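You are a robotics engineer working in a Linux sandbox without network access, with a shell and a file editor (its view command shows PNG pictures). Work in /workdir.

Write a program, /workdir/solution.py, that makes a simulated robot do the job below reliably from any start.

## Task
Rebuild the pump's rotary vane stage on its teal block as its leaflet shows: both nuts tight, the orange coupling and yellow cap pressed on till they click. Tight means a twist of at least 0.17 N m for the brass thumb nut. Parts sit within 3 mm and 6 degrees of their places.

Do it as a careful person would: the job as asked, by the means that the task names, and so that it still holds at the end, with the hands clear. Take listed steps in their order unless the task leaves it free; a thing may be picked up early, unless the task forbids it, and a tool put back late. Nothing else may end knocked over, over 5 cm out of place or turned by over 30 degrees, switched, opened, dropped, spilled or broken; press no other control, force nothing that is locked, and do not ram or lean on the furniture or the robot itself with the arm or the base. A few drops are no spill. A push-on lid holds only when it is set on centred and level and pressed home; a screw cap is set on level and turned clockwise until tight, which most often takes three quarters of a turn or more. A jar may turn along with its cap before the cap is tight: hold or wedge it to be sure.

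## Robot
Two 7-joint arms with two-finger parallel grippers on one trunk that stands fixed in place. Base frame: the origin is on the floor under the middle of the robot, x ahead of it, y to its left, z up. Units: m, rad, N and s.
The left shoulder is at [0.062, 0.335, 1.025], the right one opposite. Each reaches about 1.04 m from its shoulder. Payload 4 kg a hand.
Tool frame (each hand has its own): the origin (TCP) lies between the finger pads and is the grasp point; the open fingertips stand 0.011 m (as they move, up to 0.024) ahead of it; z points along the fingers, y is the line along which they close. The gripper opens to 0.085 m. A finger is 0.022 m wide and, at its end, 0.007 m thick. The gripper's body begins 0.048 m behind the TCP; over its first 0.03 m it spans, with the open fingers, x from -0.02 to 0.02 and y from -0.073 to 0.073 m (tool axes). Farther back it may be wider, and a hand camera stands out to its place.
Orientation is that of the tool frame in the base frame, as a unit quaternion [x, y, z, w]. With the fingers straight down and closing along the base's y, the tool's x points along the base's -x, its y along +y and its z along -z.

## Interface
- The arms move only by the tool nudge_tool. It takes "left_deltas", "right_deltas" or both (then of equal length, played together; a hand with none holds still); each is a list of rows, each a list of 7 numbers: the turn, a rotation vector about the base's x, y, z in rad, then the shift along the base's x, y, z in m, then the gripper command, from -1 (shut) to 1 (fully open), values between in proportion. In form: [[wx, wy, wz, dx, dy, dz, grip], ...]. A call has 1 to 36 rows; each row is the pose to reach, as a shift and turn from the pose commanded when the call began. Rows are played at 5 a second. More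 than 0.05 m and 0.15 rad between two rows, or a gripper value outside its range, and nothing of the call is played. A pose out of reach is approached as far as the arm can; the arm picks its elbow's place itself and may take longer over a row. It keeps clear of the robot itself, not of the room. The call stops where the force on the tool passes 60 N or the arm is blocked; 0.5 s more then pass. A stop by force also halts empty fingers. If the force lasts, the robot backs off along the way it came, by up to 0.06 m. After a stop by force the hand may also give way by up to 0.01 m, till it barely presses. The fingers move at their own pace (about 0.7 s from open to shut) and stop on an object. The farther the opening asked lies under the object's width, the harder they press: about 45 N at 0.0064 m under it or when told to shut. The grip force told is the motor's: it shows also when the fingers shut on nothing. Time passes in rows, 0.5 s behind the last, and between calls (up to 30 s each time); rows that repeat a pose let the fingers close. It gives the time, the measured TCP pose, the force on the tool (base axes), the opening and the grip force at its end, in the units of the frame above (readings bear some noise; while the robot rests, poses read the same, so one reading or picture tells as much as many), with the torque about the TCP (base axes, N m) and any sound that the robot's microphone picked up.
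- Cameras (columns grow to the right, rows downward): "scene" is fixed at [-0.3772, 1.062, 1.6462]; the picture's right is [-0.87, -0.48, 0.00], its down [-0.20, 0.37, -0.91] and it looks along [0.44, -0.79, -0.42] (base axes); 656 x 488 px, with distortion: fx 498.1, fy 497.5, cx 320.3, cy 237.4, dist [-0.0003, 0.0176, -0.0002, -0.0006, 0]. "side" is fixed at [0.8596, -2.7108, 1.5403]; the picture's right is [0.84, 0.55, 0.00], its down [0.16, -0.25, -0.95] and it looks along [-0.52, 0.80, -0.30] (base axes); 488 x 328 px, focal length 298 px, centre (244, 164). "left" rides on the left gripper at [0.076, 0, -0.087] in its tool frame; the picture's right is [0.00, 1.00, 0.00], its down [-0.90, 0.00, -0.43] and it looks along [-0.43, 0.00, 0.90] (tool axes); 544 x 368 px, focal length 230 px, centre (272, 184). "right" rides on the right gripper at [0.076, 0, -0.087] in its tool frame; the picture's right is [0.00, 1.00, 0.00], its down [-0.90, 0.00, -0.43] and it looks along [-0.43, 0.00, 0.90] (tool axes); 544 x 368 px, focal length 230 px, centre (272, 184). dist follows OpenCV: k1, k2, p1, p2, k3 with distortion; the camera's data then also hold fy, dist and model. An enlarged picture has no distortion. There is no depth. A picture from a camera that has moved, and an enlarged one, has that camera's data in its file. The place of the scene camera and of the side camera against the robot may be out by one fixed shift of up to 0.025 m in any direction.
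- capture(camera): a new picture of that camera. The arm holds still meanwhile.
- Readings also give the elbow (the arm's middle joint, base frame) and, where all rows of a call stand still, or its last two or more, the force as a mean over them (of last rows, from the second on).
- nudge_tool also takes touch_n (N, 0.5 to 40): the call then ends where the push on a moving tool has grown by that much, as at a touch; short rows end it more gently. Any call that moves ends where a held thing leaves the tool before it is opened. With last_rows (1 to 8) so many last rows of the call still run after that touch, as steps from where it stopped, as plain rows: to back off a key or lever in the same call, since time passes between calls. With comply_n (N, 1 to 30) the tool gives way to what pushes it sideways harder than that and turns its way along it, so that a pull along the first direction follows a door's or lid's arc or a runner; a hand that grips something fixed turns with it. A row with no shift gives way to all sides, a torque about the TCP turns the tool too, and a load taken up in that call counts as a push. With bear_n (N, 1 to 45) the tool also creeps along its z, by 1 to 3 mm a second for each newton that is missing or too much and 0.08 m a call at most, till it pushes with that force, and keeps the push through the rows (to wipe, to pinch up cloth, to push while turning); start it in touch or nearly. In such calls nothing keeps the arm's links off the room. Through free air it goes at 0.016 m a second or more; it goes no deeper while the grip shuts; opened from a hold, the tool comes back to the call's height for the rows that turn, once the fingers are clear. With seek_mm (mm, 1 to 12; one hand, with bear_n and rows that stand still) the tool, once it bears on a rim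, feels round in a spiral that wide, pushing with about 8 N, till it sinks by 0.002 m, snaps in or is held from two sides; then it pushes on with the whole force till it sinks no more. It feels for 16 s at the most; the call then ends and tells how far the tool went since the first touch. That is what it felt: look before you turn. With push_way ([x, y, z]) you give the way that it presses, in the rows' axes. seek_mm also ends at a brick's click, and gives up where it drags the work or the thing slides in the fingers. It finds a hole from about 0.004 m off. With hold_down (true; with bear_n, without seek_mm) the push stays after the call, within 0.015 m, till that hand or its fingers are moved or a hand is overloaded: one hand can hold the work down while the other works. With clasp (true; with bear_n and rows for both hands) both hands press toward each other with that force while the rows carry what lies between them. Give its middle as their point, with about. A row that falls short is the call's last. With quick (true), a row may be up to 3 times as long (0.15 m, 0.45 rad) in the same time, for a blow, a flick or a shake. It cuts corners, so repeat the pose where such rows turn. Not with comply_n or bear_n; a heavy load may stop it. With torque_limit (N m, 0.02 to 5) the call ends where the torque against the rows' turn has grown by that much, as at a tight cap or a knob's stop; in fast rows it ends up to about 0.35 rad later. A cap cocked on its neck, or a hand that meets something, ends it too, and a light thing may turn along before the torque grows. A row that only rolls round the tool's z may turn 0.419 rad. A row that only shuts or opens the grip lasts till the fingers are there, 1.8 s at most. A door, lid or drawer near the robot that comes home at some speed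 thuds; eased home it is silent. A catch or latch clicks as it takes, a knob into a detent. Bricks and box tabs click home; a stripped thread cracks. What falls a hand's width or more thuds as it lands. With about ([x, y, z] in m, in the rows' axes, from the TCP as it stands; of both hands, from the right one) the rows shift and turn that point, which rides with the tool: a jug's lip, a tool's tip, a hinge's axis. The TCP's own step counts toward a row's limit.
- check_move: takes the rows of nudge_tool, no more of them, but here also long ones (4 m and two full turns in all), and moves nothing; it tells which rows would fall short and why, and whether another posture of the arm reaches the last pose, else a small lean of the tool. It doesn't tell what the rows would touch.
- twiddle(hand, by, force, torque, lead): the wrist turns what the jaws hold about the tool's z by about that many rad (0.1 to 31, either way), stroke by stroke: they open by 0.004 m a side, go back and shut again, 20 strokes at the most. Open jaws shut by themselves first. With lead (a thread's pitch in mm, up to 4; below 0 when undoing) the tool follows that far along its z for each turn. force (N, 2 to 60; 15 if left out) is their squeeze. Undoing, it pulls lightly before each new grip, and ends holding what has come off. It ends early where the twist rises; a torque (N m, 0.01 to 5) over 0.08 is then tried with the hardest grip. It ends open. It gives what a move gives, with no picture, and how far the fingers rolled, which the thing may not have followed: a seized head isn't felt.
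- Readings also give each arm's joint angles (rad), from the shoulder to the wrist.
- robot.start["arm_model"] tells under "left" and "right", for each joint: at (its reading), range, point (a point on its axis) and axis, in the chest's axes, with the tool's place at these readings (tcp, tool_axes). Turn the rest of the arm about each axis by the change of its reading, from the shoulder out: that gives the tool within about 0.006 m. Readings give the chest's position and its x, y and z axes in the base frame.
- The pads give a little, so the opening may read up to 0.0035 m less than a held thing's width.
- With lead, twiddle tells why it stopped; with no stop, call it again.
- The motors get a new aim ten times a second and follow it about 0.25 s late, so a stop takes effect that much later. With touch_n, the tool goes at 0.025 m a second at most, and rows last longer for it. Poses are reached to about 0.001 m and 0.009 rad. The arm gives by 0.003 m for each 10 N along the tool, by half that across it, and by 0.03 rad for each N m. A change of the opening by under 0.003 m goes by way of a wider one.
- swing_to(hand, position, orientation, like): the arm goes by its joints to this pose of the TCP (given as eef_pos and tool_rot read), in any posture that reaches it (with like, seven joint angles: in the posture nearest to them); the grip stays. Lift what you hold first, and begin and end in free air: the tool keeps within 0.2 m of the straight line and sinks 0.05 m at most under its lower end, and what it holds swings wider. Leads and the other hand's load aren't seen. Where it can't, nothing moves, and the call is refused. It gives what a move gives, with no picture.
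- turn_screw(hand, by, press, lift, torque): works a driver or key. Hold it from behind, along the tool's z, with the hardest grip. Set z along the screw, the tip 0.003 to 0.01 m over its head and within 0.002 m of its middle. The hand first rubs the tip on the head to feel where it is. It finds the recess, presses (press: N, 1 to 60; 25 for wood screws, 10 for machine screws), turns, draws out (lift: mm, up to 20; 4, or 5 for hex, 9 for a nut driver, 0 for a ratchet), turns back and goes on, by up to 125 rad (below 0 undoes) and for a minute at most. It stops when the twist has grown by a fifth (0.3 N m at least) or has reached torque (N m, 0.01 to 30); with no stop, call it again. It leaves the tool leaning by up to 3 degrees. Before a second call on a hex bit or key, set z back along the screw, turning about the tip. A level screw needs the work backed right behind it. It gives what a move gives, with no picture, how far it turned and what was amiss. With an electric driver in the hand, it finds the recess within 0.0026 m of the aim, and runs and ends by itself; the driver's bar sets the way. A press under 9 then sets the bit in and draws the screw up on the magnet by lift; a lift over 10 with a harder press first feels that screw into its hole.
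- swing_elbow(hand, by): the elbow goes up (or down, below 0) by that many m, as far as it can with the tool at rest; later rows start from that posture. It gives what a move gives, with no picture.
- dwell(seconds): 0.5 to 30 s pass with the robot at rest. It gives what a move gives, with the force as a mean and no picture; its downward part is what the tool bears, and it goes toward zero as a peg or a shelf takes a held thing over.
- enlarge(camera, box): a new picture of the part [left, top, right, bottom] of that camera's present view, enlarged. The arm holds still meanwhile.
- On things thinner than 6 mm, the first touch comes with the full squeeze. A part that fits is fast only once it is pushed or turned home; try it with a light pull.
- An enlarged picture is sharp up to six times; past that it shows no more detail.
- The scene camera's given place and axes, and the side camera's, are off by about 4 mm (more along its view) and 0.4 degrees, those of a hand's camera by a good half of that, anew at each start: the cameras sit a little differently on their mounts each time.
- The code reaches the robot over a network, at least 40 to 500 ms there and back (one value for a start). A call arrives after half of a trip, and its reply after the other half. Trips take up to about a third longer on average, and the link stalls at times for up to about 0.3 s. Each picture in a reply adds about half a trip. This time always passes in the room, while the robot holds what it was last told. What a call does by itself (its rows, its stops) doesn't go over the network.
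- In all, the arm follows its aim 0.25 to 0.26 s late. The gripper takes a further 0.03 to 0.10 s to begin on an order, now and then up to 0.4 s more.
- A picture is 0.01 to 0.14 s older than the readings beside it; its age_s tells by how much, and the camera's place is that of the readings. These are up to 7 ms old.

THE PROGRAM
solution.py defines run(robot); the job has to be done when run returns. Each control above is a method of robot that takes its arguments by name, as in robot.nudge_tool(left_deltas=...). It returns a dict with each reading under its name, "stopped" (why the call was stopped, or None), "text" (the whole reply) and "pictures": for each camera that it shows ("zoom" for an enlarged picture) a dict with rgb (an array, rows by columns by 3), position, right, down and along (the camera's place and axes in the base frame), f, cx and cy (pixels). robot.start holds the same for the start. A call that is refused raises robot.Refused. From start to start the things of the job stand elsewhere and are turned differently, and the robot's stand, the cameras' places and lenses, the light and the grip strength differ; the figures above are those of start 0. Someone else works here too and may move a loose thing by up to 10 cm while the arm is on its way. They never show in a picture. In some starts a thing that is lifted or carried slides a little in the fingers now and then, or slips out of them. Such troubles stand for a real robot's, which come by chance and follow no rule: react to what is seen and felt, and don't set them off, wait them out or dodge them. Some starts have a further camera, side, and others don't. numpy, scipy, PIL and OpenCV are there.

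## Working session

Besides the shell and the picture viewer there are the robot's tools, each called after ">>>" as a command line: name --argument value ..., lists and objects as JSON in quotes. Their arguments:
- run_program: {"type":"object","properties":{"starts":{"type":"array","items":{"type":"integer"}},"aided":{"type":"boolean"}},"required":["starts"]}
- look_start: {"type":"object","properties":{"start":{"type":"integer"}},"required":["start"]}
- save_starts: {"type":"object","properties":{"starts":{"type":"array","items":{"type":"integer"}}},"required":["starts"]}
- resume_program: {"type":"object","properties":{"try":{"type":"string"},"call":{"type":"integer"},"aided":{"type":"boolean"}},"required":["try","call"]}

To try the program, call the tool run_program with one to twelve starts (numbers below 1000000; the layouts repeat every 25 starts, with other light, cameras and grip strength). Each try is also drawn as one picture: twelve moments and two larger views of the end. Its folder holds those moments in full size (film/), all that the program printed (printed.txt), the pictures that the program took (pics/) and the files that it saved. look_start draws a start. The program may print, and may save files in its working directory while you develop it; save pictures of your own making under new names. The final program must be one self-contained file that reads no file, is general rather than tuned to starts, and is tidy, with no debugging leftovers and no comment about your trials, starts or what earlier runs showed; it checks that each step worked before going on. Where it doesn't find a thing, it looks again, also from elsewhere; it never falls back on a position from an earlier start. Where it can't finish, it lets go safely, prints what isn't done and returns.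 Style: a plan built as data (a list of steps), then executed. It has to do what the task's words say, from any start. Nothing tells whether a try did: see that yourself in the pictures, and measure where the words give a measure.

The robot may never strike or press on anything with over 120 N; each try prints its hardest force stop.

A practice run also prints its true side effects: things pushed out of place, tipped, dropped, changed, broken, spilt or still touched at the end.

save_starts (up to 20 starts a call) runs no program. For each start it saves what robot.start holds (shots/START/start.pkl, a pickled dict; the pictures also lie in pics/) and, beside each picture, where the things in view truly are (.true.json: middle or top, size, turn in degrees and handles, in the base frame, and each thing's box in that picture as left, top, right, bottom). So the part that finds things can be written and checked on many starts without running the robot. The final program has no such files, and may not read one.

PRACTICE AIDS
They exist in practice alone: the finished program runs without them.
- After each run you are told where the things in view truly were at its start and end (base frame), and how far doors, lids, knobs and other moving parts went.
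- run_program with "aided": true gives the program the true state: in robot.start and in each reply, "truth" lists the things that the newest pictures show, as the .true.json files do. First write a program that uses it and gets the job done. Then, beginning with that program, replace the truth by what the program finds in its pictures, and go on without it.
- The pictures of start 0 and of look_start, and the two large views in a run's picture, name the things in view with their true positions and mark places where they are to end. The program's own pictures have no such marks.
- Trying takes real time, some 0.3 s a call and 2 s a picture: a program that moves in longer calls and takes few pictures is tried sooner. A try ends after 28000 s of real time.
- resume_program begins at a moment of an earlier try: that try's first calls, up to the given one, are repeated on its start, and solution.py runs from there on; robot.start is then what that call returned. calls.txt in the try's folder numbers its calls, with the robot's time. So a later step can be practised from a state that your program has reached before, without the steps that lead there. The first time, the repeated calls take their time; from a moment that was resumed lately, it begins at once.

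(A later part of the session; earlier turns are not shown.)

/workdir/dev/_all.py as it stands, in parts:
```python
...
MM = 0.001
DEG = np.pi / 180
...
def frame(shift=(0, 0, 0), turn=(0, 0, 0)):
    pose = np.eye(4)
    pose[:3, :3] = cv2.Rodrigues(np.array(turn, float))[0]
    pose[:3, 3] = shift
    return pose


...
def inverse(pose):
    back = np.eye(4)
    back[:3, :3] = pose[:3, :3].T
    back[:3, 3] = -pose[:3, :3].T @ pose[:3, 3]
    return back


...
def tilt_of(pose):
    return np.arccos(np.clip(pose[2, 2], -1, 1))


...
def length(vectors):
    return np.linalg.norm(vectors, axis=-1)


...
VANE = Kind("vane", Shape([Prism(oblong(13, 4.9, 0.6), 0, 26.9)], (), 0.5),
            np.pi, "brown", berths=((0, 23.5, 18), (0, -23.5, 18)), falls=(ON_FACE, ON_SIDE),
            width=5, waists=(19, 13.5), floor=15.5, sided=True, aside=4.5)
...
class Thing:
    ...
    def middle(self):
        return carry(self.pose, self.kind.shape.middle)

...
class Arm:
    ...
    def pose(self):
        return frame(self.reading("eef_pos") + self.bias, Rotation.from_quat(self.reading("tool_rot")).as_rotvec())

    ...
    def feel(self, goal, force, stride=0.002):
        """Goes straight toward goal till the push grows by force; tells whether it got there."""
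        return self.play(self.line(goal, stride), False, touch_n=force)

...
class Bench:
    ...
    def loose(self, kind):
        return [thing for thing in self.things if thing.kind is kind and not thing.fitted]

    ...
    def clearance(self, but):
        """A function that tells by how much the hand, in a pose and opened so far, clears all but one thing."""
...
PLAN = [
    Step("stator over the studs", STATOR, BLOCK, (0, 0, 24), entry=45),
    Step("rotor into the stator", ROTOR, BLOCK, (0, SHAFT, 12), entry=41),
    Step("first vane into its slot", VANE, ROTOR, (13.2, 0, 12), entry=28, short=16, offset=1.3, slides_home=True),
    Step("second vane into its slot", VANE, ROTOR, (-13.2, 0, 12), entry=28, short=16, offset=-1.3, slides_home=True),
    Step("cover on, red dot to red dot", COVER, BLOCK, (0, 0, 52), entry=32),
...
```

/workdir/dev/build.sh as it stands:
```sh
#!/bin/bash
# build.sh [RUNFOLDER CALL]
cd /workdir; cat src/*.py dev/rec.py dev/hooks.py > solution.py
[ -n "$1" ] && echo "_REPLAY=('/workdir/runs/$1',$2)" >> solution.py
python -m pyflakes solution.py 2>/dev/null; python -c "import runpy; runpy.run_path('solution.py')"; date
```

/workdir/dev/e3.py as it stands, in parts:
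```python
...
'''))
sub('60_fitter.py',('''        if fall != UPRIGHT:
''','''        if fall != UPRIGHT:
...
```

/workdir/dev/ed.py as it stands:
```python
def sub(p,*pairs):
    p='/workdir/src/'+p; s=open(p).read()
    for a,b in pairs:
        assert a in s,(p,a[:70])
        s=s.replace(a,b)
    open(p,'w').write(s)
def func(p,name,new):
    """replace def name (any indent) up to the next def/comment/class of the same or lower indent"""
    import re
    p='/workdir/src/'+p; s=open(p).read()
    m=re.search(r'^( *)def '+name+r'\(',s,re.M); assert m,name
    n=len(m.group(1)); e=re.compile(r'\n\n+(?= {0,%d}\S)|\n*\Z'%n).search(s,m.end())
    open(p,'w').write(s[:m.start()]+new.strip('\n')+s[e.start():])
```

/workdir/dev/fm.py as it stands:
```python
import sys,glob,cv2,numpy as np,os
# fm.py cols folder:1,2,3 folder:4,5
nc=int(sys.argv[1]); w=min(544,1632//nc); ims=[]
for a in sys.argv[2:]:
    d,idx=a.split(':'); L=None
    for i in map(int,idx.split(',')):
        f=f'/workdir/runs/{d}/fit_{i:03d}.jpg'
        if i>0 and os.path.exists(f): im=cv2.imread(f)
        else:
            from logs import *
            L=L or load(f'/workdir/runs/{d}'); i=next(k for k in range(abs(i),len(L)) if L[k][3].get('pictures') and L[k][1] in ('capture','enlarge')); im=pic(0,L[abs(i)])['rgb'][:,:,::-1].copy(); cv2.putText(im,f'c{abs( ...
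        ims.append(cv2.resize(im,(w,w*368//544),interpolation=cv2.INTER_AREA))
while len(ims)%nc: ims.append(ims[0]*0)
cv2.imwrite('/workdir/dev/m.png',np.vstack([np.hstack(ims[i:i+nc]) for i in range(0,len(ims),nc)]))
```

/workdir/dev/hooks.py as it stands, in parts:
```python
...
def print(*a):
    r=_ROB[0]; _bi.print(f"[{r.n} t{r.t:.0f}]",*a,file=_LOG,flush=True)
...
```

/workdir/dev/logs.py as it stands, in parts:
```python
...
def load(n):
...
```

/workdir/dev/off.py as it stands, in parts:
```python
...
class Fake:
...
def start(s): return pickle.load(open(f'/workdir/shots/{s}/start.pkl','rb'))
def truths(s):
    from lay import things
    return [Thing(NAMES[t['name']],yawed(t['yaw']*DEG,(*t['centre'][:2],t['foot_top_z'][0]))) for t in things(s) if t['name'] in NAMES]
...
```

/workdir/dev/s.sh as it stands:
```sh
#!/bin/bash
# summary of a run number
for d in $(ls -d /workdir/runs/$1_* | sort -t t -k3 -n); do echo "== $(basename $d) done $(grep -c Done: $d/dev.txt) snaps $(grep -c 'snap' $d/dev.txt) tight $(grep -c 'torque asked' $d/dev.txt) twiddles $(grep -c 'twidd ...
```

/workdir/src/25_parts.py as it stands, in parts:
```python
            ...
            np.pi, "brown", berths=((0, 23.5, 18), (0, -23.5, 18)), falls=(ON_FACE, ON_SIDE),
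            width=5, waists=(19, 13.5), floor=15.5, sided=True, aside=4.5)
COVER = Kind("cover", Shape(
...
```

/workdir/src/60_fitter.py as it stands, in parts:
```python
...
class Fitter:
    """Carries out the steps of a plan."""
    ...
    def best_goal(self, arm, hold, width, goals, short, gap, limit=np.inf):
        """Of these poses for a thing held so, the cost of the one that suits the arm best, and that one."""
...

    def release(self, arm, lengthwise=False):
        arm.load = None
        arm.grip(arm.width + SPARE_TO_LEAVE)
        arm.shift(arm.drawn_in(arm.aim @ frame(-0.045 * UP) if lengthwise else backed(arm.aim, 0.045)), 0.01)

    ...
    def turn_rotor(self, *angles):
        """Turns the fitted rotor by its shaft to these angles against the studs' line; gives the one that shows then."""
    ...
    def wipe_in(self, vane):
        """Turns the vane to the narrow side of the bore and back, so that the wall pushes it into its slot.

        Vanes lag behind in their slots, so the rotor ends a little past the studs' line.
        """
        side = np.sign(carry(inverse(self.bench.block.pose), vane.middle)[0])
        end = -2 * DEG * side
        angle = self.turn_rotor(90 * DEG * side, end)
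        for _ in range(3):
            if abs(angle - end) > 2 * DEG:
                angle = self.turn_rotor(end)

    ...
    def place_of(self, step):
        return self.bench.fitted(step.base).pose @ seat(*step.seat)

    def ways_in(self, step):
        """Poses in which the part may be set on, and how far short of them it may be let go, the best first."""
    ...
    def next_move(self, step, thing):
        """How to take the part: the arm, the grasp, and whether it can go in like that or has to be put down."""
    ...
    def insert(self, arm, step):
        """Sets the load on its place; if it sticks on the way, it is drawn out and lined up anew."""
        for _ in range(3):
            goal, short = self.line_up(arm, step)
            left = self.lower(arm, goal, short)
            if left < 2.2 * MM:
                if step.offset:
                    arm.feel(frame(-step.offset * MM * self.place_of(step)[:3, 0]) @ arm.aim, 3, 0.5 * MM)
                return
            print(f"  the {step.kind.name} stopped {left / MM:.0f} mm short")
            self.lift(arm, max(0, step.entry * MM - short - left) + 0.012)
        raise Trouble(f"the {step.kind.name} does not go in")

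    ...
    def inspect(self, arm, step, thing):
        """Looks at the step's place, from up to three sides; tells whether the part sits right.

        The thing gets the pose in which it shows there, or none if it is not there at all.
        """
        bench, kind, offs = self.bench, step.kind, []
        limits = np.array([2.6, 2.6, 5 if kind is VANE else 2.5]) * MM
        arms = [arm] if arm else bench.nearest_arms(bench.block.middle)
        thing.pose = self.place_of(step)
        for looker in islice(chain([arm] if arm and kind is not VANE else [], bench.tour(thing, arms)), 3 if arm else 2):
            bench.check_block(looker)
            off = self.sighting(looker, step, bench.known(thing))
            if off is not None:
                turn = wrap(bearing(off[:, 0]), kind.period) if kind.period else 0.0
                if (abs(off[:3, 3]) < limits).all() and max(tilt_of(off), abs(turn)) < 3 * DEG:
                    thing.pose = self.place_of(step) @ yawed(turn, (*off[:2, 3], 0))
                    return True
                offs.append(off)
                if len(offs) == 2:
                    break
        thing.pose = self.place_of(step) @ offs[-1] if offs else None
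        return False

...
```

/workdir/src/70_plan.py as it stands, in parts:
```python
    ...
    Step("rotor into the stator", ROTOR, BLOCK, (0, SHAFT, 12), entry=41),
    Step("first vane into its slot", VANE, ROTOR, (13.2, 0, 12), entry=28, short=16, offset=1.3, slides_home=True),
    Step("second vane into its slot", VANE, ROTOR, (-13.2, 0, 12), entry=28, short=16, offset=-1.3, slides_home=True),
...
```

>>> run_program --starts '[12,13,14,15,17,19,20,22]'

```text
start 12: the program ran to its end; ended at 923 s after 424 calls; force stops 0; side effects: none; picture: runs/039_start12/film.png
truly, at the start (base frame, m): pump block middle [0.488, -0.244, 0.775], turned -89.0 degrees; pump stator middle [0.513, -0.044, 0.754], turned -50.0 degrees; slotted rotor middle [0.62, -0.408, 0.782], turned -75.0 degrees; pump vane middle [0.524, -0.433, 0.771], turned -75.0 degrees; pump vane middle [0.569, -0.421, 0.771], turned -75.0 degrees; stator cover middle [0.375, -0.061, 0.75], turned 116.0 degrees; inlet strainer middle [0.276, -0.3, 0.752], turned 119.0 degrees; exhaust poppet middle [0.476, -0.445, 0.757], turned -75.0 degrees; brass thumb nut middle [0.586, -0.165, 0.748], turned -35.0 degrees; brass thumb nut middle [0.355, -0.245, 0.748], turned -158.0 degrees; exhaust cap middle [0.382, -0.175, 0.755], turned 132.0 degrees; funnel cup middle [0.45, -0.535, 0.774], turned -90.0 degrees; rubber bung middle [0.42, -0.625, 0.751], turned -90.0 degrees; side-arm flask middle [0.541, -0.603, 0.792], turned 60.0 degrees; funnel lid middle [0.345, -0.59, 0.753], turned -90.0 degrees; flask weight ring middle [0.47, -0.74, 0.753], turned -90.0 degrees
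truly, at the end (base frame, m): pump block middle [0.488, -0.244, 0.775], turned -89.0 degrees; pump stator middle [0.488, -0.244, 0.778], turned 91.0 degrees; slotted rotor middle [0.491, -0.244, 0.788], turned -88.0 degrees; pump vane middle [0.491, -0.261, 0.777], turned 87.0 degrees; pump vane middle [0.49, -0.229, 0.777], turned 87.0 degrees; stator cover middle [0.488, -0.244, 0.802], turned -89.0 degrees; inlet strainer middle [0.487, -0.154, 0.76], turned -150.0 degrees; exhaust poppet middle [0.489, -0.334, 0.776], turned -104.0 degrees; brass thumb nut middle [0.489, -0.292, 0.808], turned -94.0 degrees; brass thumb nut middle [0.488, -0.196, 0.808], turned 177.0 degrees; drive coupling middle [0.491, -0.244, 0.824], turned 34.0 degrees; exhaust cap middle [0.489, -0.334, 0.779], turned 42.0 degrees; funnel cup middle [0.45, -0.535, 0.774], turned -90.0 degrees; funnel lid middle [0.345, -0.59, 0.753], turned -90.0 degrees; rubber bung middle [0.42, -0.625, 0.751], turned -90.0 degrees; side-arm flask middle [0.541, -0.603, 0.792], turned 60.0 degrees

start 13: the program ran to its end; ended at 915 s after 405 calls; force stops 0; side effects: none; picture: runs/039_start13/film.png
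truly, at the start (base frame, m): pump block middle [0.582, 0.205, 0.775], turned -93.0 degrees; pump stator middle [0.503, 0.397, 0.754], turned 109.0 degrees; slotted rotor middle [0.736, 0.135, 0.782], turned -46.0 degrees; stator cover middle [0.34, 0.226, 0.75], turned -16.0 degrees; inlet strainer middle [0.481, 0.076, 0.752], turned 29.0 degrees; exhaust poppet middle [0.629, 0.031, 0.757], turned -46.0 degrees; brass thumb nut middle [0.525, 0.047, 0.748], turned -92.0 degrees; brass thumb nut middle [0.817, 0.015, 0.748], turned 31.0 degrees; drive coupling middle [0.421, 0.278, 0.75], turned -146.0 degrees; exhaust cap middle [0.44, 0.112, 0.755], turned -117.0 degrees; rotary vane stage leaflet middle [0.752, 0.42, 0.873], turned -49.0 degrees; rotor stand middle [0.682, 0.083, 0.753], turned -46.0 degrees; funnel lid middle [0.732, -0.173, 0.753], turned -45.0 degrees
truly, at the end (base frame, m): pump block middle [0.582, 0.205, 0.775], turned -93.0 degrees; pump stator middle [0.583, 0.205, 0.778], turned 87.0 degrees; slotted rotor middle [0.585, 0.205, 0.788], turned -91.0 degrees; stator cover middle [0.582, 0.205, 0.802], turned -93.0 degrees; inlet strainer middle [0.586, 0.294, 0.76], turned 139.0 degrees; exhaust poppet middle [0.579, 0.115, 0.776], turned -46.0 degrees; brass thumb nut middle [0.58, 0.157, 0.808], turned -113.0 degrees; brass thumb nut middle [0.585, 0.253, 0.808], turned -11.0 degrees; drive coupling middle [0.585, 0.205, 0.823], turned -149.0 degrees; exhaust cap middle [0.578, 0.115, 0.779], turned 165.0 degrees; door lever middle [0.538, 0.907, 1.021], turned to -0.0 degrees (shut 0.0, open 40.0)
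truly, parts that move: door lever turns from 0 (shut) to 40 (open) degrees: -0 at the start, -0 to -0 on the way, -0 at the end

start 14: the program ran to its end; ended at 984 s after 461 calls; force stops 0; side effects: none; picture: runs/039_start14/film.png
truly, at the start (base frame, m): pump block middle [0.59, -0.216, 0.775], turned 87.0 degrees; pump stator middle [0.633, -0.022, 0.754], turned -5.0 degrees; slotted rotor middle [0.659, -0.444, 0.782], turned -93.0 degrees; pump vane middle [0.561, -0.44, 0.771], turned -93.0 degrees; pump vane middle [0.608, -0.442, 0.771], turned -93.0 degrees; stator cover middle [0.406, -0.177, 0.75], turned 166.0 degrees; inlet strainer middle [0.34, -0.276, 0.752], turned -165.0 degrees; exhaust poppet middle [0.512, -0.437, 0.757], turned -93.0 degrees; brass thumb nut middle [0.49, -0.303, 0.748], turned 109.0 degrees; brass thumb nut middle [0.676, -0.215, 0.748], turned 27.0 degrees; drive coupling middle [0.424, -0.348, 0.75], turned -113.0 degrees; exhaust cap middle [0.663, -0.362, 0.755], turned -83.0 degrees; funnel cup middle [0.5, -0.535, 0.774], turned -90.0 degrees; rubber bung middle [0.47, -0.625, 0.751], turned -90.0 degrees; funnel lid middle [0.395, -0.59, 0.753], turned -90.0 degrees; side-arm flask middle [0.591, -0.603, 0.792], turned 60.0 degrees
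truly, at the end (base frame, m): pump block middle [0.59, -0.216, 0.775], turned 87.0 degrees; pump stator middle [0.591, -0.216, 0.778], turned -93.0 degrees; slotted rotor middle [0.588, -0.216, 0.788], turned -94.0 degrees; pump vane middle [0.589, -0.203, 0.777], turned 88.0 degrees; pump vane middle [0.587, -0.229, 0.777], turned 87.0 degrees; stator cover middle [0.59, -0.216, 0.802], turned 87.0 degrees; inlet strainer middle [0.586, -0.305, 0.76], turned -138.0 degrees; exhaust poppet middle [0.596, -0.126, 0.776], turned -35.0 degrees; brass thumb nut middle [0.593, -0.168, 0.808], turned 93.0 degrees; brass thumb nut middle [0.588, -0.264, 0.808], turned 141.0 degrees; drive coupling middle [0.588, -0.216, 0.823], turned -116.0 degrees; exhaust cap middle [0.596, -0.126, 0.779], turned 96.0 degrees; funnel lid middle [0.395, -0.59, 0.753], turned -90.0 degrees; funnel cup middle [0.5, -0.535, 0.774], turned -90.0 degrees; rubber bung middle [0.47, -0.625, 0.751], turned -90.0 degrees; side-arm flask middle [0.591, -0.603, 0.792], turned 60.0 degrees

start 15: the program ran to its end; ended at 1199 s after 531 calls; force stops 0; side effects: none; picture: runs/039_start15/film.png
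truly, at the start (base frame, m): pump block middle [0.554, 0.109, 0.775], turned 20.0 degrees; pump stator middle [0.487, 0.262, 0.754], turned 64.0 degrees; slotted rotor middle [0.781, -0.04, 0.782], turned -42.0 degrees; pump vane middle [0.715, -0.114, 0.771], turned -42.0 degrees; pump vane middle [0.746, -0.079, 0.771], turned -42.0 degrees; stator cover middle [0.409, 0.011, 0.75], turned -42.0 degrees; inlet strainer middle [0.608, -0.252, 0.752], turned 24.0 degrees; exhaust poppet middle [0.683, -0.151, 0.757], turned -42.0 degrees; brass thumb nut middle [0.756, 0.02, 0.748], turned -61.0 degrees; brass thumb nut middle [0.408, 0.174, 0.748], turned 167.0 degrees; drive coupling middle [0.656, -0.065, 0.75], turned 13.0 degrees; exhaust cap middle [0.53, -0.102, 0.755], turned -26.0 degrees; funnel lid middle [0.732, -0.315, 0.753], turned -45.0 degrees; funnel cup middle [0.767, -0.202, 0.774], turned -45.0 degrees; rotor stand middle [0.732, -0.095, 0.753], turned -42.0 degrees; rubber bung middle [0.81, -0.286, 0.751], turned -45.0 degrees
truly, at the end (base frame, m): pump block middle [0.554, 0.109, 0.775], turned 20.0 degrees; pump stator middle [0.554, 0.109, 0.778], turned 20.0 degrees; stator cover middle [0.554, 0.109, 0.802], turned 20.0 degrees; inlet strainer middle [0.47, 0.079, 0.76], turned 143.0 degrees; exhaust poppet middle [0.639, 0.139, 0.776], turned -23.0 degrees; brass thumb nut middle [0.509, 0.093, 0.808], turned -82.0 degrees; brass thumb nut middle [0.599, 0.125, 0.808], turned 112.0 degrees; drive coupling middle [0.554, 0.112, 0.823], turned 18.0 degrees; exhaust cap middle [0.639, 0.139, 0.779], turned -17.0 degrees; door lever middle [0.538, 0.766, 1.021], turned to -0.0 degrees (shut 0.0, open 40.0); door middle [0.334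, 0.97, 0.999], turned to 0.0 degrees (shut 0.0, open 100.0)
truly, parts that move: door lever turns from 0 (shut) to 40 (open) degrees: -0 at the start, -0 to -0 on the way, -0 at the end; door turns from 0 (shut) to 100 (open) degrees: 0 at the start, 0 to 0 on the way, 0 at the end

start 17: the program ran to its end; ended at 1058 s after 469 calls; force stops 0; side effects: none; picture: runs/039_start17/film.png
truly, at the start (base frame, m): pump block middle [0.497, -0.254, 0.775], turned -97.0 degrees; pump stator middle [0.615, -0.228, 0.754], turned 99.0 degrees; slotted rotor middle [0.63, -0.453, 0.782], turned -74.0 degrees; pump vane middle [0.534, -0.48, 0.771], turned -74.0 degrees; pump vane middle [0.58, -0.467, 0.771], turned -74.0 degrees; stator cover middle [0.572, -0.06, 0.75], turned -151.0 degrees; inlet strainer middle [0.371, -0.459, 0.752], turned -66.0 degrees; exhaust poppet middle [0.487, -0.493, 0.757], turned -74.0 degrees; brass thumb nut middle [0.369, -0.124, 0.748], turned 159.0 degrees; brass thumb nut middle [0.276, -0.266, 0.748], turned -111.0 degrees; drive coupling middle [0.279, -0.49, 0.75], turned -134.0 degrees; exhaust cap middle [0.371, -0.208, 0.755], turned -101.0 degrees; funnel lid middle [0.345, -0.64, 0.753], turned -90.0 degrees; rubber bung middle [0.42, -0.675, 0.751], turned -90.0 degrees; funnel cup middle [0.45, -0.585, 0.774], turned -90.0 degrees
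truly, at the end (base frame, m): pump block middle [0.497, -0.254, 0.775], turned -97.0 degrees; pump stator middle [0.498, -0.254, 0.778], turned 83.0 degrees; slotted rotor middle [0.5, -0.254, 0.788], turned -99.0 degrees; pump vane middle [0.502, -0.242, 0.777], turned 80.0 degrees; pump vane middle [0.498, -0.268, 0.777], turned 84.0 degrees; stator cover middle [0.497, -0.254, 0.802], turned -97.0 degrees; inlet strainer middle [0.509, -0.165, 0.76], turned -175.0 degrees; exhaust poppet middle [0.486, -0.344, 0.776], turned -22.0 degrees; brass thumb nut middle [0.491, -0.302, 0.808], turned 169.0 degrees; brass thumb nut middle [0.504, -0.207, 0.808], turned -96.0 degrees; drive coupling middle [0.5, -0.254, 0.823], turned -20.0 degrees; exhaust cap middle [0.486, -0.343, 0.779], turned 98.0 degrees; funnel cup middle [0.45, -0.585, 0.774], turned -90.0 degrees; funnel lid middle [0.345, -0.64, 0.753], turned -90.0 degrees; rubber bung middle [0.42, -0.675, 0.751], turned -90.0 degrees; side-arm flask middle [0.541, -0.653, 0.792], turned 60.0 degrees

start 19: the program ran to its end; ended at 1075 s after 486 calls; force stops 0; side effects: none; picture: runs/039_start19/film.png
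truly, at the start (base frame, m): pump block middle [0.475, -0.258, 0.775], turned -93.0 degrees; pump stator middle [0.511, -0.049, 0.754], turned -92.0 degrees; slotted rotor middle [0.523, -0.462, 0.782], turned -94.0 degrees; pump vane middle [0.424, -0.456, 0.771], turned -94.0 degrees; pump vane middle [0.471, -0.458, 0.771], turned -94.0 degrees; stator cover middle [0.358, -0.082, 0.75], turned -104.0 degrees; inlet strainer middle [0.361, 0.023, 0.752], turned 75.0 degrees; exhaust poppet middle [0.375, -0.452, 0.757], turned -94.0 degrees; brass thumb nut middle [0.339, -0.195, 0.748], turned -27.0 degrees; brass thumb nut middle [0.617, -0.345, 0.748], turned 155.0 degrees; drive coupling middle [0.597, -0.111, 0.75], turned -25.0 degrees; exhaust cap middle [0.349, -0.324, 0.755], turned -97.0 degrees; funnel cup middle [0.45, -0.535, 0.774], turned -90.0 degrees; side-arm flask middle [0.541, -0.603, 0.792], turned 60.0 degrees; rotor stand middle [0.449, -0.457, 0.753], turned -94.0 degrees; rubber bung middle [0.42, -0.625, 0.751], turned -90.0 degrees
truly, at the end (base frame, m): pump block middle [0.475, -0.258, 0.775], turned -93.0 degrees; pump stator middle [0.476, -0.259, 0.778], turned -93.0 degrees; slotted rotor middle [0.478, -0.258, 0.788], turned -91.0 degrees; pump vane middle [0.479, -0.243, 0.777], turned 85.0 degrees; pump vane middle [0.478, -0.275, 0.777], turned 85.0 degrees; stator cover middle [0.476, -0.259, 0.802], turned -93.0 degrees; inlet strainer middle [0.48, -0.169, 0.76], turned -2.0 degrees; exhaust poppet middle [0.472, -0.348, 0.776], turned -125.0 degrees; brass thumb nut middle [0.473, -0.306, 0.808], turned -129.0 degrees; brass thumb nut middle [0.478, -0.21, 0.808], turned 128.0 degrees; drive coupling middle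 [0.478, -0.258, 0.823], turned -140.0 degrees; exhaust cap middle [0.471, -0.348, 0.779], turned -175.0 degrees; funnel cup middle [0.45, -0.535, 0.774], turned -90.0 degrees; funnel lid middle [0.345, -0.59, 0.753], turned -90.0 degrees; rubber bung middle [0.42, -0.625, 0.751], turned -90.0 degrees; rotor stand middle [0.449, -0.457, 0.753], turned -94.0 degrees

start 20: the program ran to its end; ended at 1182 s after 506 calls; force stops 0; side effects: none; picture: runs/039_start20/film.png
truly, at the start (base frame, m): pump block middle [0.578, 0.095, 0.775], turned -43.0 degrees; pump stator middle [0.524, 0.31, 0.754], turned -27.0 degrees; slotted rotor middle [0.766, 0.018, 0.782], turned -36.0 degrees; pump vane middle [0.708, -0.063, 0.771], turned -36.0 degrees; pump vane middle [0.736, -0.024, 0.771], turned -36.0 degrees; stator cover middle [0.329, 0.109, 0.75], turned -12.0 degrees; inlet strainer middle [0.6, 0.219, 0.752], turned -63.0 degrees; exhaust poppet middle [0.679, -0.102, 0.757], turned -36.0 degrees; brass thumb nut middle [0.476, 0.007, 0.748], turned 4.0 degrees; brass thumb nut middle [0.551, 0.009, 0.748], turned 152.0 degrees; drive coupling middle [0.67, 0.199, 0.75], turned 101.0 degrees; exhaust cap middle [0.42, 0.06, 0.755], turned -122.0 degrees; rotary vane stage leaflet middle [0.798, 0.316, 0.873], turned -48.0 degrees; funnel lid middle [0.732, -0.244, 0.753], turned -45.0 degrees; rotor stand middle [0.723, -0.042, 0.753], turned -36.0 degrees; funnel cup middle [0.767, -0.131, 0.774], turned -45.0 degrees
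truly, at the end (base frame, m): pump block middle [0.578, 0.095, 0.775], turned -43.0 degrees; pump stator middle [0.578, 0.095, 0.778], turned -43.0 degrees; stator cover middle [0.578, 0.095, 0.802], turned -43.0 degrees; inlet strainer middle [0.512, 0.156, 0.76], turned 133.0 degrees; brass thumb nut middle [0.543, 0.128, 0.808], turned -2.0 degrees; brass thumb nut middle [0.613, 0.062, 0.808], turned 84.0 degrees; drive coupling middle [0.579, 0.097, 0.823], turned 105.0 degrees; exhaust cap middle [0.643, 0.033, 0.779], turned -64.0 degrees; door lever middle [0.538, 0.837, 1.021], turned to -0.0 degrees (shut 0.0, open 40.0)
truly, parts that move: door lever turns from 0 (shut) to 40 (open) degrees: -0 at the start, -0 to -0 on the way, -0 at the end

start 22: the program ran to its end; ended at 1115 s after 500 calls; force stops 0; side effects: none; picture: runs/039_start22/film.png
truly, at the start (base frame, m): pump block middle [0.644, -0.01, 0.775], turned -44.0 degrees; pump stator middle [0.642, 0.186, 0.754], turned -47.0 degrees; slotted rotor middle [0.848, -0.079, 0.782], turned -55.0 degrees; pump vane middle [0.767, -0.136, 0.771], turned -55.0 degrees; pump vane middle [0.805, -0.109, 0.771], turned -55.0 degrees; stator cover middle [0.417, 0.017, 0.75], turned -110.0 degrees; inlet strainer middle [0.496, 0.223, 0.752], turned 132.0 degrees; exhaust poppet middle [0.727, -0.164, 0.757], turned -55.0 degrees; brass thumb nut middle [0.497, 0.144, 0.748], turned 176.0 degrees; brass thumb nut middle [0.657, -0.187, 0.748], turned 121.0 degrees; drive coupling middle [0.631, -0.115, 0.75], turned -31.0 degrees; exhaust cap middle [0.489, -0.08, 0.755], turned 116.0 degrees; rotary vane stage leaflet middle [0.84, 0.285, 0.873], turned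 -43.0 degrees
truly, at the end (base frame, m): pump block middle [0.644, -0.01, 0.775], turned -44.0 degrees; pump stator middle [0.644, -0.009, 0.778], turned -44.0 degrees; stator cover middle [0.645, -0.01, 0.802], turned -44.0 degrees; inlet strainer middle [0.579, 0.053, 0.76], turned 99.0 degrees; brass thumb nut middle [0.61, 0.024, 0.808], turned 146.0 degrees; brass thumb nut middle [0.679, -0.043, 0.808], turned 84.0 degrees; drive coupling middle [0.647, -0.008, 0.823], turned -47.0 degrees; exhaust cap middle [0.709, -0.072, 0.779], turned -33.0 degrees
```

```bash
cd /workdir; ls runs | tail -1; dev/s.sh $(ls runs | tail -1 | cut -c1-3)
```

```text
039_start22
== 039_start12 done 11 snaps 2 tight 2 twiddles 6 seeks 1 [424 t923] END cpu 76.120
[122 t160] TURNED [90. -2.] -0.9 q=0.85
[162 t215] TURNED [-90. 2.] 1.6 q=0.88
[298 t721] the strainer DRILL dropped in row 3 of 22 at [277.14 -301.15 852.42]
[310 t748] EXAMINE strainer [236.31 -307.74 765.02] yaw 179.6 tilt 180.0
[333 t794] EXAMINE strainer [383.38 -78.48 749.11] yaw 127.5 tilt 74.5
[333 t794] SETDOWN strainer [383.38 -78.48 749.11] yaw 127.5 tilt 74.5
[349 t826] SETDOWN strainer [375. -60. 740.02] yaw 120.0 tilt 0.0
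== 039_start13 done 11 snaps 2 tight 2 twiddles 6 seeks 0 [405 t915] END cpu 88.016
[152 t217] TURNED [-90. 2.] 1.7 q=0.80
[301 t756] the strainer DRILL dropped in row 7 of 17 at [497.56 109.08 862.56]
[313 t774] EXAMINE strainer [487.93 71.25 748.76] yaw -31.1 tilt 73.0
[331 t815] SETDOWN strainer [360. 195. 739.83] yaw 120.0 tilt 0.0
== 039_start14 done 11 snaps 2 tight 2 twiddles 6 seeks 1 [461 t984] END cpu 122.32
[168 t222] the thumb nut DRILL dropped in row 7 of 12 at [647.21 -198.78 859.63]
[195 t258] EXAMINE thumb nut [671.49 -338.95 751.32] yaw 150.9 tilt 90.0
[199 t270] EXAMINE strainer [339.61 -274.75 739.33] yaw 0.1 tilt 0.0
[209 t284] the thumb nut DRILL dropped in row 5 of 14 at [489.5 -300.09 857.74]
[225 t303] EXAMINE thumb nut [488.09 -300.24 739.33] yaw -0.4 tilt 0.0
[275 t549] EXAMINE thumb nut [469.52 -143.4 751.32] yaw 119.7 tilt 90.0
[275 t549] SETDOWN thumb nut [469.52 -143.4 751.32] yaw 119.7 tilt 90.0
[291 t582] SETDOWN thumb nut [480. -180. 739.33] yaw 90.0 tilt 0.0
[356 t828] the strainer DRILL dropped in row 5 of 22 at [340.8 -273.23 865.75]
[366 t847] EXAMINE strainer [384.5 -298.57 748.25] yaw -24.6 tilt 73.0
[382 t879] SETDOWN strainer [480. -315. 739.33] yaw -60.0 tilt 0.0
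== 039_start15 done 11 snaps 2 tight 2 twiddles 6 seeks 1 [531 t1199] END cpu 147.7
[69 t111] the stator DRILL dropped in row 15 of 18 at [579.95 30.12 900.48]
[86 t140] EXAMINE stator [543.96 94.83 763.55] yaw 60.2 tilt 0.0
[167 t264] the vane has slipped out of the fingers
[194 t315] EXAMINE vane [598.65 34.22 740.44] yaw 1.4 tilt 0.0
[230 t374] TURNED [-90. 2.] 3.0 q=0.83
[367 t897] the strainer DRILL dropped in row 5 of 21 at [607.69 -251.03 862.86]
[379 t919] EXAMINE strainer [726.52 -272.11 749.36] yaw -16.1 tilt 73.0
[400 t966] EXAMINE strainer [621. -216.71 749.35] yaw -62.0 tilt 72.8
[400 t966] SETDOWN strainer [621. -216.71 749.35] yaw -62.0 tilt 72.8
[416 t1003] SETDOWN strainer [630. -225. 740.44] yaw -90.0 tilt 0.0
[475 t1088] the cap has slipped out of the fingers
[490 t1122] EXAMINE cap [456.69 -196.51 755.37] yaw 53.2 tilt 90.0
[506 t1159] SETDOWN cap [465. -45. 740.44] yaw 30.0 tilt 0.0
== 039_start17 done 11 snaps 2 tight 2 twiddles 6 seeks 0 [469 t1058] END cpu 103.8
[69 t120] SETDOWN stator [465. -90. 740.51] yaw 60.0 tilt 0.0
[82 t144] HOLD False [0.53 0.13 5.09] [0.03 0.45 -2.45] q=0.93 0.058
[93 t155] HOLD False [1.82 -0.04 -0.5] [0.08 5.58 0.09] q=0.88 0.058
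[93 t155] the stator stopped 32 mm short
[95 t158] HOLD False [-0.63 -0. 2.76] [-0.02 -0.63 -0.47] q=0.92 0.058
[168 t264] TURNED [90. -2.] 9.2 q=0.75
[180 t279] TURNED [-2.] -2.0 q=0.78
[218 t334] HOLD False [-0.02 0.02 1.42] [-0.07 -0.34 -2.11] q=0.84 0.0239
[343 t856] the strainer does not show where it was
[354 t874] EXAMINE strainer [416.51 -404.34 740.51] yaw 0.0 tilt 0.0
[364 t893] the strainer DRILL dropped in row 6 of 22 at [418.24 -398.26 864.1]
[375 t912] EXAMINE strainer [349.26 -376.51 749.43] yaw -66.3 tilt 73.0
[392 t950] SETDOWN strainer [615. -360. 740.51] yaw 90.0 tilt 0.0
[451 t1033] HOLD False [-0.53 0.03 2.41] [0.02 0.41 0.] q=0.95 0.0292
== 039_start19 done 11 snaps 2 tight 2 twiddles 6 seeks 0 [486 t1075] END cpu 130.6
[56 t88] HOLD False [-0.3 -0.17 4.94] [-0.1 0.19 1.66] q=0.96 0.058
[153 t231] TURNED [-90. 2.] 1.9 q=0.80
[235 t503] the thumb nut DRILL dropped in row 10 of 15 at [529.77 -258.16 859.32]
[251 t531] EXAMINE thumb nut [578.98 -306.13 740.01] yaw -0.1 tilt 0.0
[261 t553] the thumb nut has slipped out of the fingers
[275 t576] EXAMINE thumb nut [580.08 -306.55 740.01] yaw -0.4 tilt 0.0
[315 t804] the coupling DRILL dropped in row 18 of 21 at [483.13 -251.27 859.96]
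[337 t831] EXAMINE coupling [584.12 -202.14 740.01] yaw 1.4 tilt 0.0
[371 t883] the strainer DRILL dropped in row 5 of 20 at [361.75 23. 863.91]
[381 t902] EXAMINE strainer [317.09 -51.23 748.93] yaw -121.3 tilt 73.0
[410 t967] SETDOWN strainer [360. -60. 740.51] yaw 60.0 tilt 0.0
== 039_start20 done 11 snaps 2 tight 2 twiddles 6 seeks 0 [506 t1182] END cpu 176.6
[56 t89] the stator DRILL dropped in row 7 of 16 at [532.67 270.78 863.58]
[75 t122] EXAMINE stator [524.77 309.2 739.84] yaw 150.7 tilt 0.0
[142 t236] the vane has slipped out of the fingers
[162 t263] EXAMINE vane [737.32 -24.47 757.67] yaw 144.5 tilt 0.0
[331 t855] the strainer DRILL dropped in row 6 of 12 at [591.56 211.09 862.93]
[364 t922] EXAMINE poppet [679.8 -101.54 745.88] yaw -0.8 tilt 0.0
[368 t932] EXAMINE cap [419.76 60.78 740.17] yaw -0.3 tilt 0.0
[372 t942] EXAMINE strainer [643.11 295.37 749.09] yaw 61.4 tilt 73.0
[392 t984] EXAMINE strainer [624.28 214.46 749.09] yaw 59.2 tilt 73.0
[392 t984] SETDOWN strainer [624.28 214.46 749.09] yaw 59.2 tilt 73.0
[410 t1031] SETDOWN strainer [630. 210. 740.17] yaw -90.0 tilt 0.0
[444 t1085] the poppet DRILL dropped in row 13 of 22 at [659.95 -27.29 859.63]
[457 t1105] EXAMINE poppet [664.81 -45.91 740.18] yaw 0.0 tilt 0.3
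== 039_start22 done 11 snaps 2 tight 2 twiddles 6 seeks 0 [500 t1115] END cpu 180.4
[50 t71] the stator does not show where it was
[67 t105] EXAMINE stator [725.39 167.84 740.35] yaw 133.1 tilt 0.0
[83 t146] SETDOWN stator [600. 195. 740.35] yaw 180.0 tilt 0.0
[155 t256] the vane DRILL dropped in row 18 of 22 at [716.39 -66.1 866.19]
[176 t284] EXAMINE vane [727.49 -82.46 762.91] yaw 27.0 tilt 0.8
[274 t446] EXAMINE thumb nut [657.15 -187.54 739.98] yaw -0.0 tilt 1.5
[362 t895] EXAMINE coupling [630.97 -115.84 739.79] yaw 2.2 tilt 0.0
[398 t948] the strainer DRILL dropped in row 3 of 15 at [496.72 222.55 853.25]
[408 t967] EXAMINE strainer [496.52 228.65 748.72] yaw 86.3 tilt 73.0
[425 t1006] SETDOWN strainer [540. 210. 739.79] yaw 60.0 tilt 0.0
```

```bash
cd /workdir/dev; grep -h "INSPECT vane" ../runs/039_start{12,13,15,17,19}/dev.txt | sed 's/  */ /g' | cut -c1-42 | paste - - - ; python fm.py 3 037_start1033:161,165,180
```

```text
[109 t139] INSPECT vane [1.2 0. 0. ] yaw -	[125 t164] INSPECT vane [2.4 0. 0. ] yaw -	[149 t194] INSPECT vane [-2.4 0. 0. ] yaw 
[165 t219] INSPECT vane [-2. 0. 0.] yaw -0	[116 t166] INSPECT vane [0.4 0. 0. ] yaw 0	[139 t195] INSPECT vane [-1.2 -0. 0. ] yaw
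[155 t222] INSPECT vane [-2.4 0. 0. ] yaw 	[156 t242] INSPECT vane [ 0.4 -0. 0. ] yaw	[172 t277] INSPECT vane None q=0.00
[176 t284] INSPECT vane None q=0.00	[217 t351] INSPECT vane [-1.2 0. 0. ] yaw 	[233 t379] INSPECT vane [-1.2 -0. 0. ] yaw
[155 t242] INSPECT vane [1.2 0. 0. ] yaw -	[183 t284] INSPECT vane [0.4 0. 0. ] yaw -	[207 t318] INSPECT vane [0. 0. 0.] yaw -0.
[116 t172] INSPECT vane [0.8 0. 0. ] yaw -	[140 t208] INSPECT vane [-1.6 0. 0. ] yaw 	[156 t236] INSPECT vane [-2.4 0. 0. ] yaw 
```

View /workdir/dev/m.png

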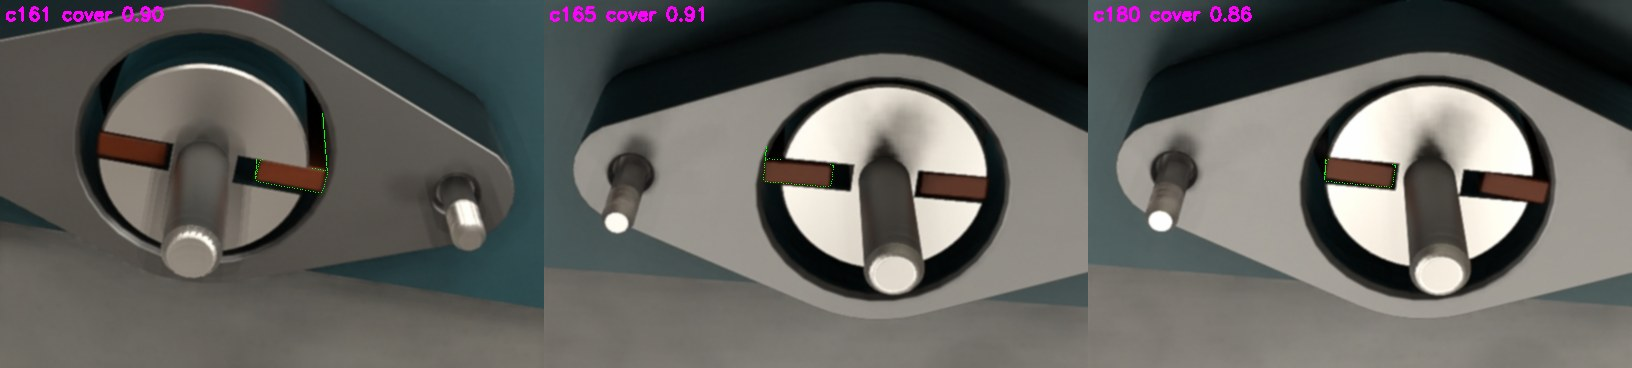

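```bash
cd /workdir/dev; export OMP_NUM_THREADS=1; cat > /tmp/e4.py <<'EOF'
import sys; sys.path.insert(0,'/workdir/dev')
from ed import *
sub('60_fitter.py',
('''                    arm.feel(frame(-step.offset * MM * self.place_of(step)[:3, 0]) @ arm.aim, 3, 0.5 * MM)
''','''                    self.centre(arm, self.place_of(step))
'''),
('''    def release(self, arm, lengthwise=False):
''','''    def centre(self, arm, place):
        """Nudges the load sideways till it is right over its place or touches something."""
        for share in (1, 0.7, 0.7, 0.5):
            way = (place - arm.load.pose)[:3, 3] * (1, 1, 0)
            if length(way) < 0.45 * MM or not arm.feel(frame(share * way) @ arm.aim, 3, 0.5 * MM):
                return

    def release(self, arm, lengthwise=False):
'''),
('np.array([2.6, 2.6, 5 if','np.array([3, 3, 5 if'),
('Turns the vane to the narrow','Turns the vane toward the narrow'),
('self.turn_rotor(90 * DEG * side, end)','self.turn_rotor(55 * DEG * side, end)'))
EOF
python /tmp/e4.py; sed -n 30,60p t6.py
cat > t28.py <<'EOF'
from off import *
for floor,short in ((15.5,16),(17.5,13)):
  VANE.floor=floor; PLAN[2].short=PLAN[3].short=short; out=[]
  for s in range(25):
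    f=Fitter(Fake(start(s)),PLAN); b=f.bench; b.table=0.74; T=truths(s)
    for t in b.things:
        m=[u for u in T if u.kind is t.kind]
        if m: t.pose=m[0].pose; T.remove(m[0]); b.ground.append(t.middle[:2])
    for st in PLAN[:4]:
        t=min(b.loose(st.kind),key=lambda t: 9 if t.pose is None else length(t.middle-b.block.middle))
        if t.pose is not None and st.kind is VANE:
            arm,g,fl=f.next_move(st,t)
            ok=f.best_goal(arm,inverse(g.tool),g.width,next(f.ways_in(st))[0],short*MM+MM,b.clearance(t))[1] is not None
            out.append(f"{180-tilt_of(t.pose@g.tool)/DEG:.0f}"+('' if fl else 'T')+('' if ok or not fl else 'H'))
        t.pose=f.place_of(st); t.fitted=True
  print(floor,short,' '.join(out))
EOF
time python t28.py
```

```text
                if fl in t.kind.topples: t.pose=yawed(bearing(t.pose[:,2]),(*t.middle[:2],.74))@t.kind.rest(t.kind.falls[0] if fl[0]>90 else UPRIGHT)
            out.append(r)
        t.pose=f.place_of(st); t.fitted=True
    print(s,*out,f'{time.time()-t0:.0f}s',flush=True)
15.5 16 16 16T 8 0 16 16 0 16 24 24 0 0 8 16 0 0 0 0 0 0 8 24 8 8 0 0 0 0 16 8 8 32 0 0 8 0 0 0 16 16 0 0 16 32H 0 8 0 0
17.5 13 16 16T 0 0 16 16 0 16 24 24 0 0 8 16 0 0 0 0 0 0 8 16 8 8 0 0 0 0 16 0 8 32 0 0 8 0 0 0 16 8 0 0 16 32H 0 8 0 0
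real	0m10.780s
user	0m10.439s
sys	0m0.143s
```

```bash
cd /workdir; sed -i 's/floor=15.5, sided/floor=17.5, sided/' src/25_parts.py; sed -i 's/entry=28, short=16/entry=28, short=13/' src/70_plan.py; cp -r src old/src_v8; dev/build.sh
```

```text
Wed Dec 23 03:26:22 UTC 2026
```

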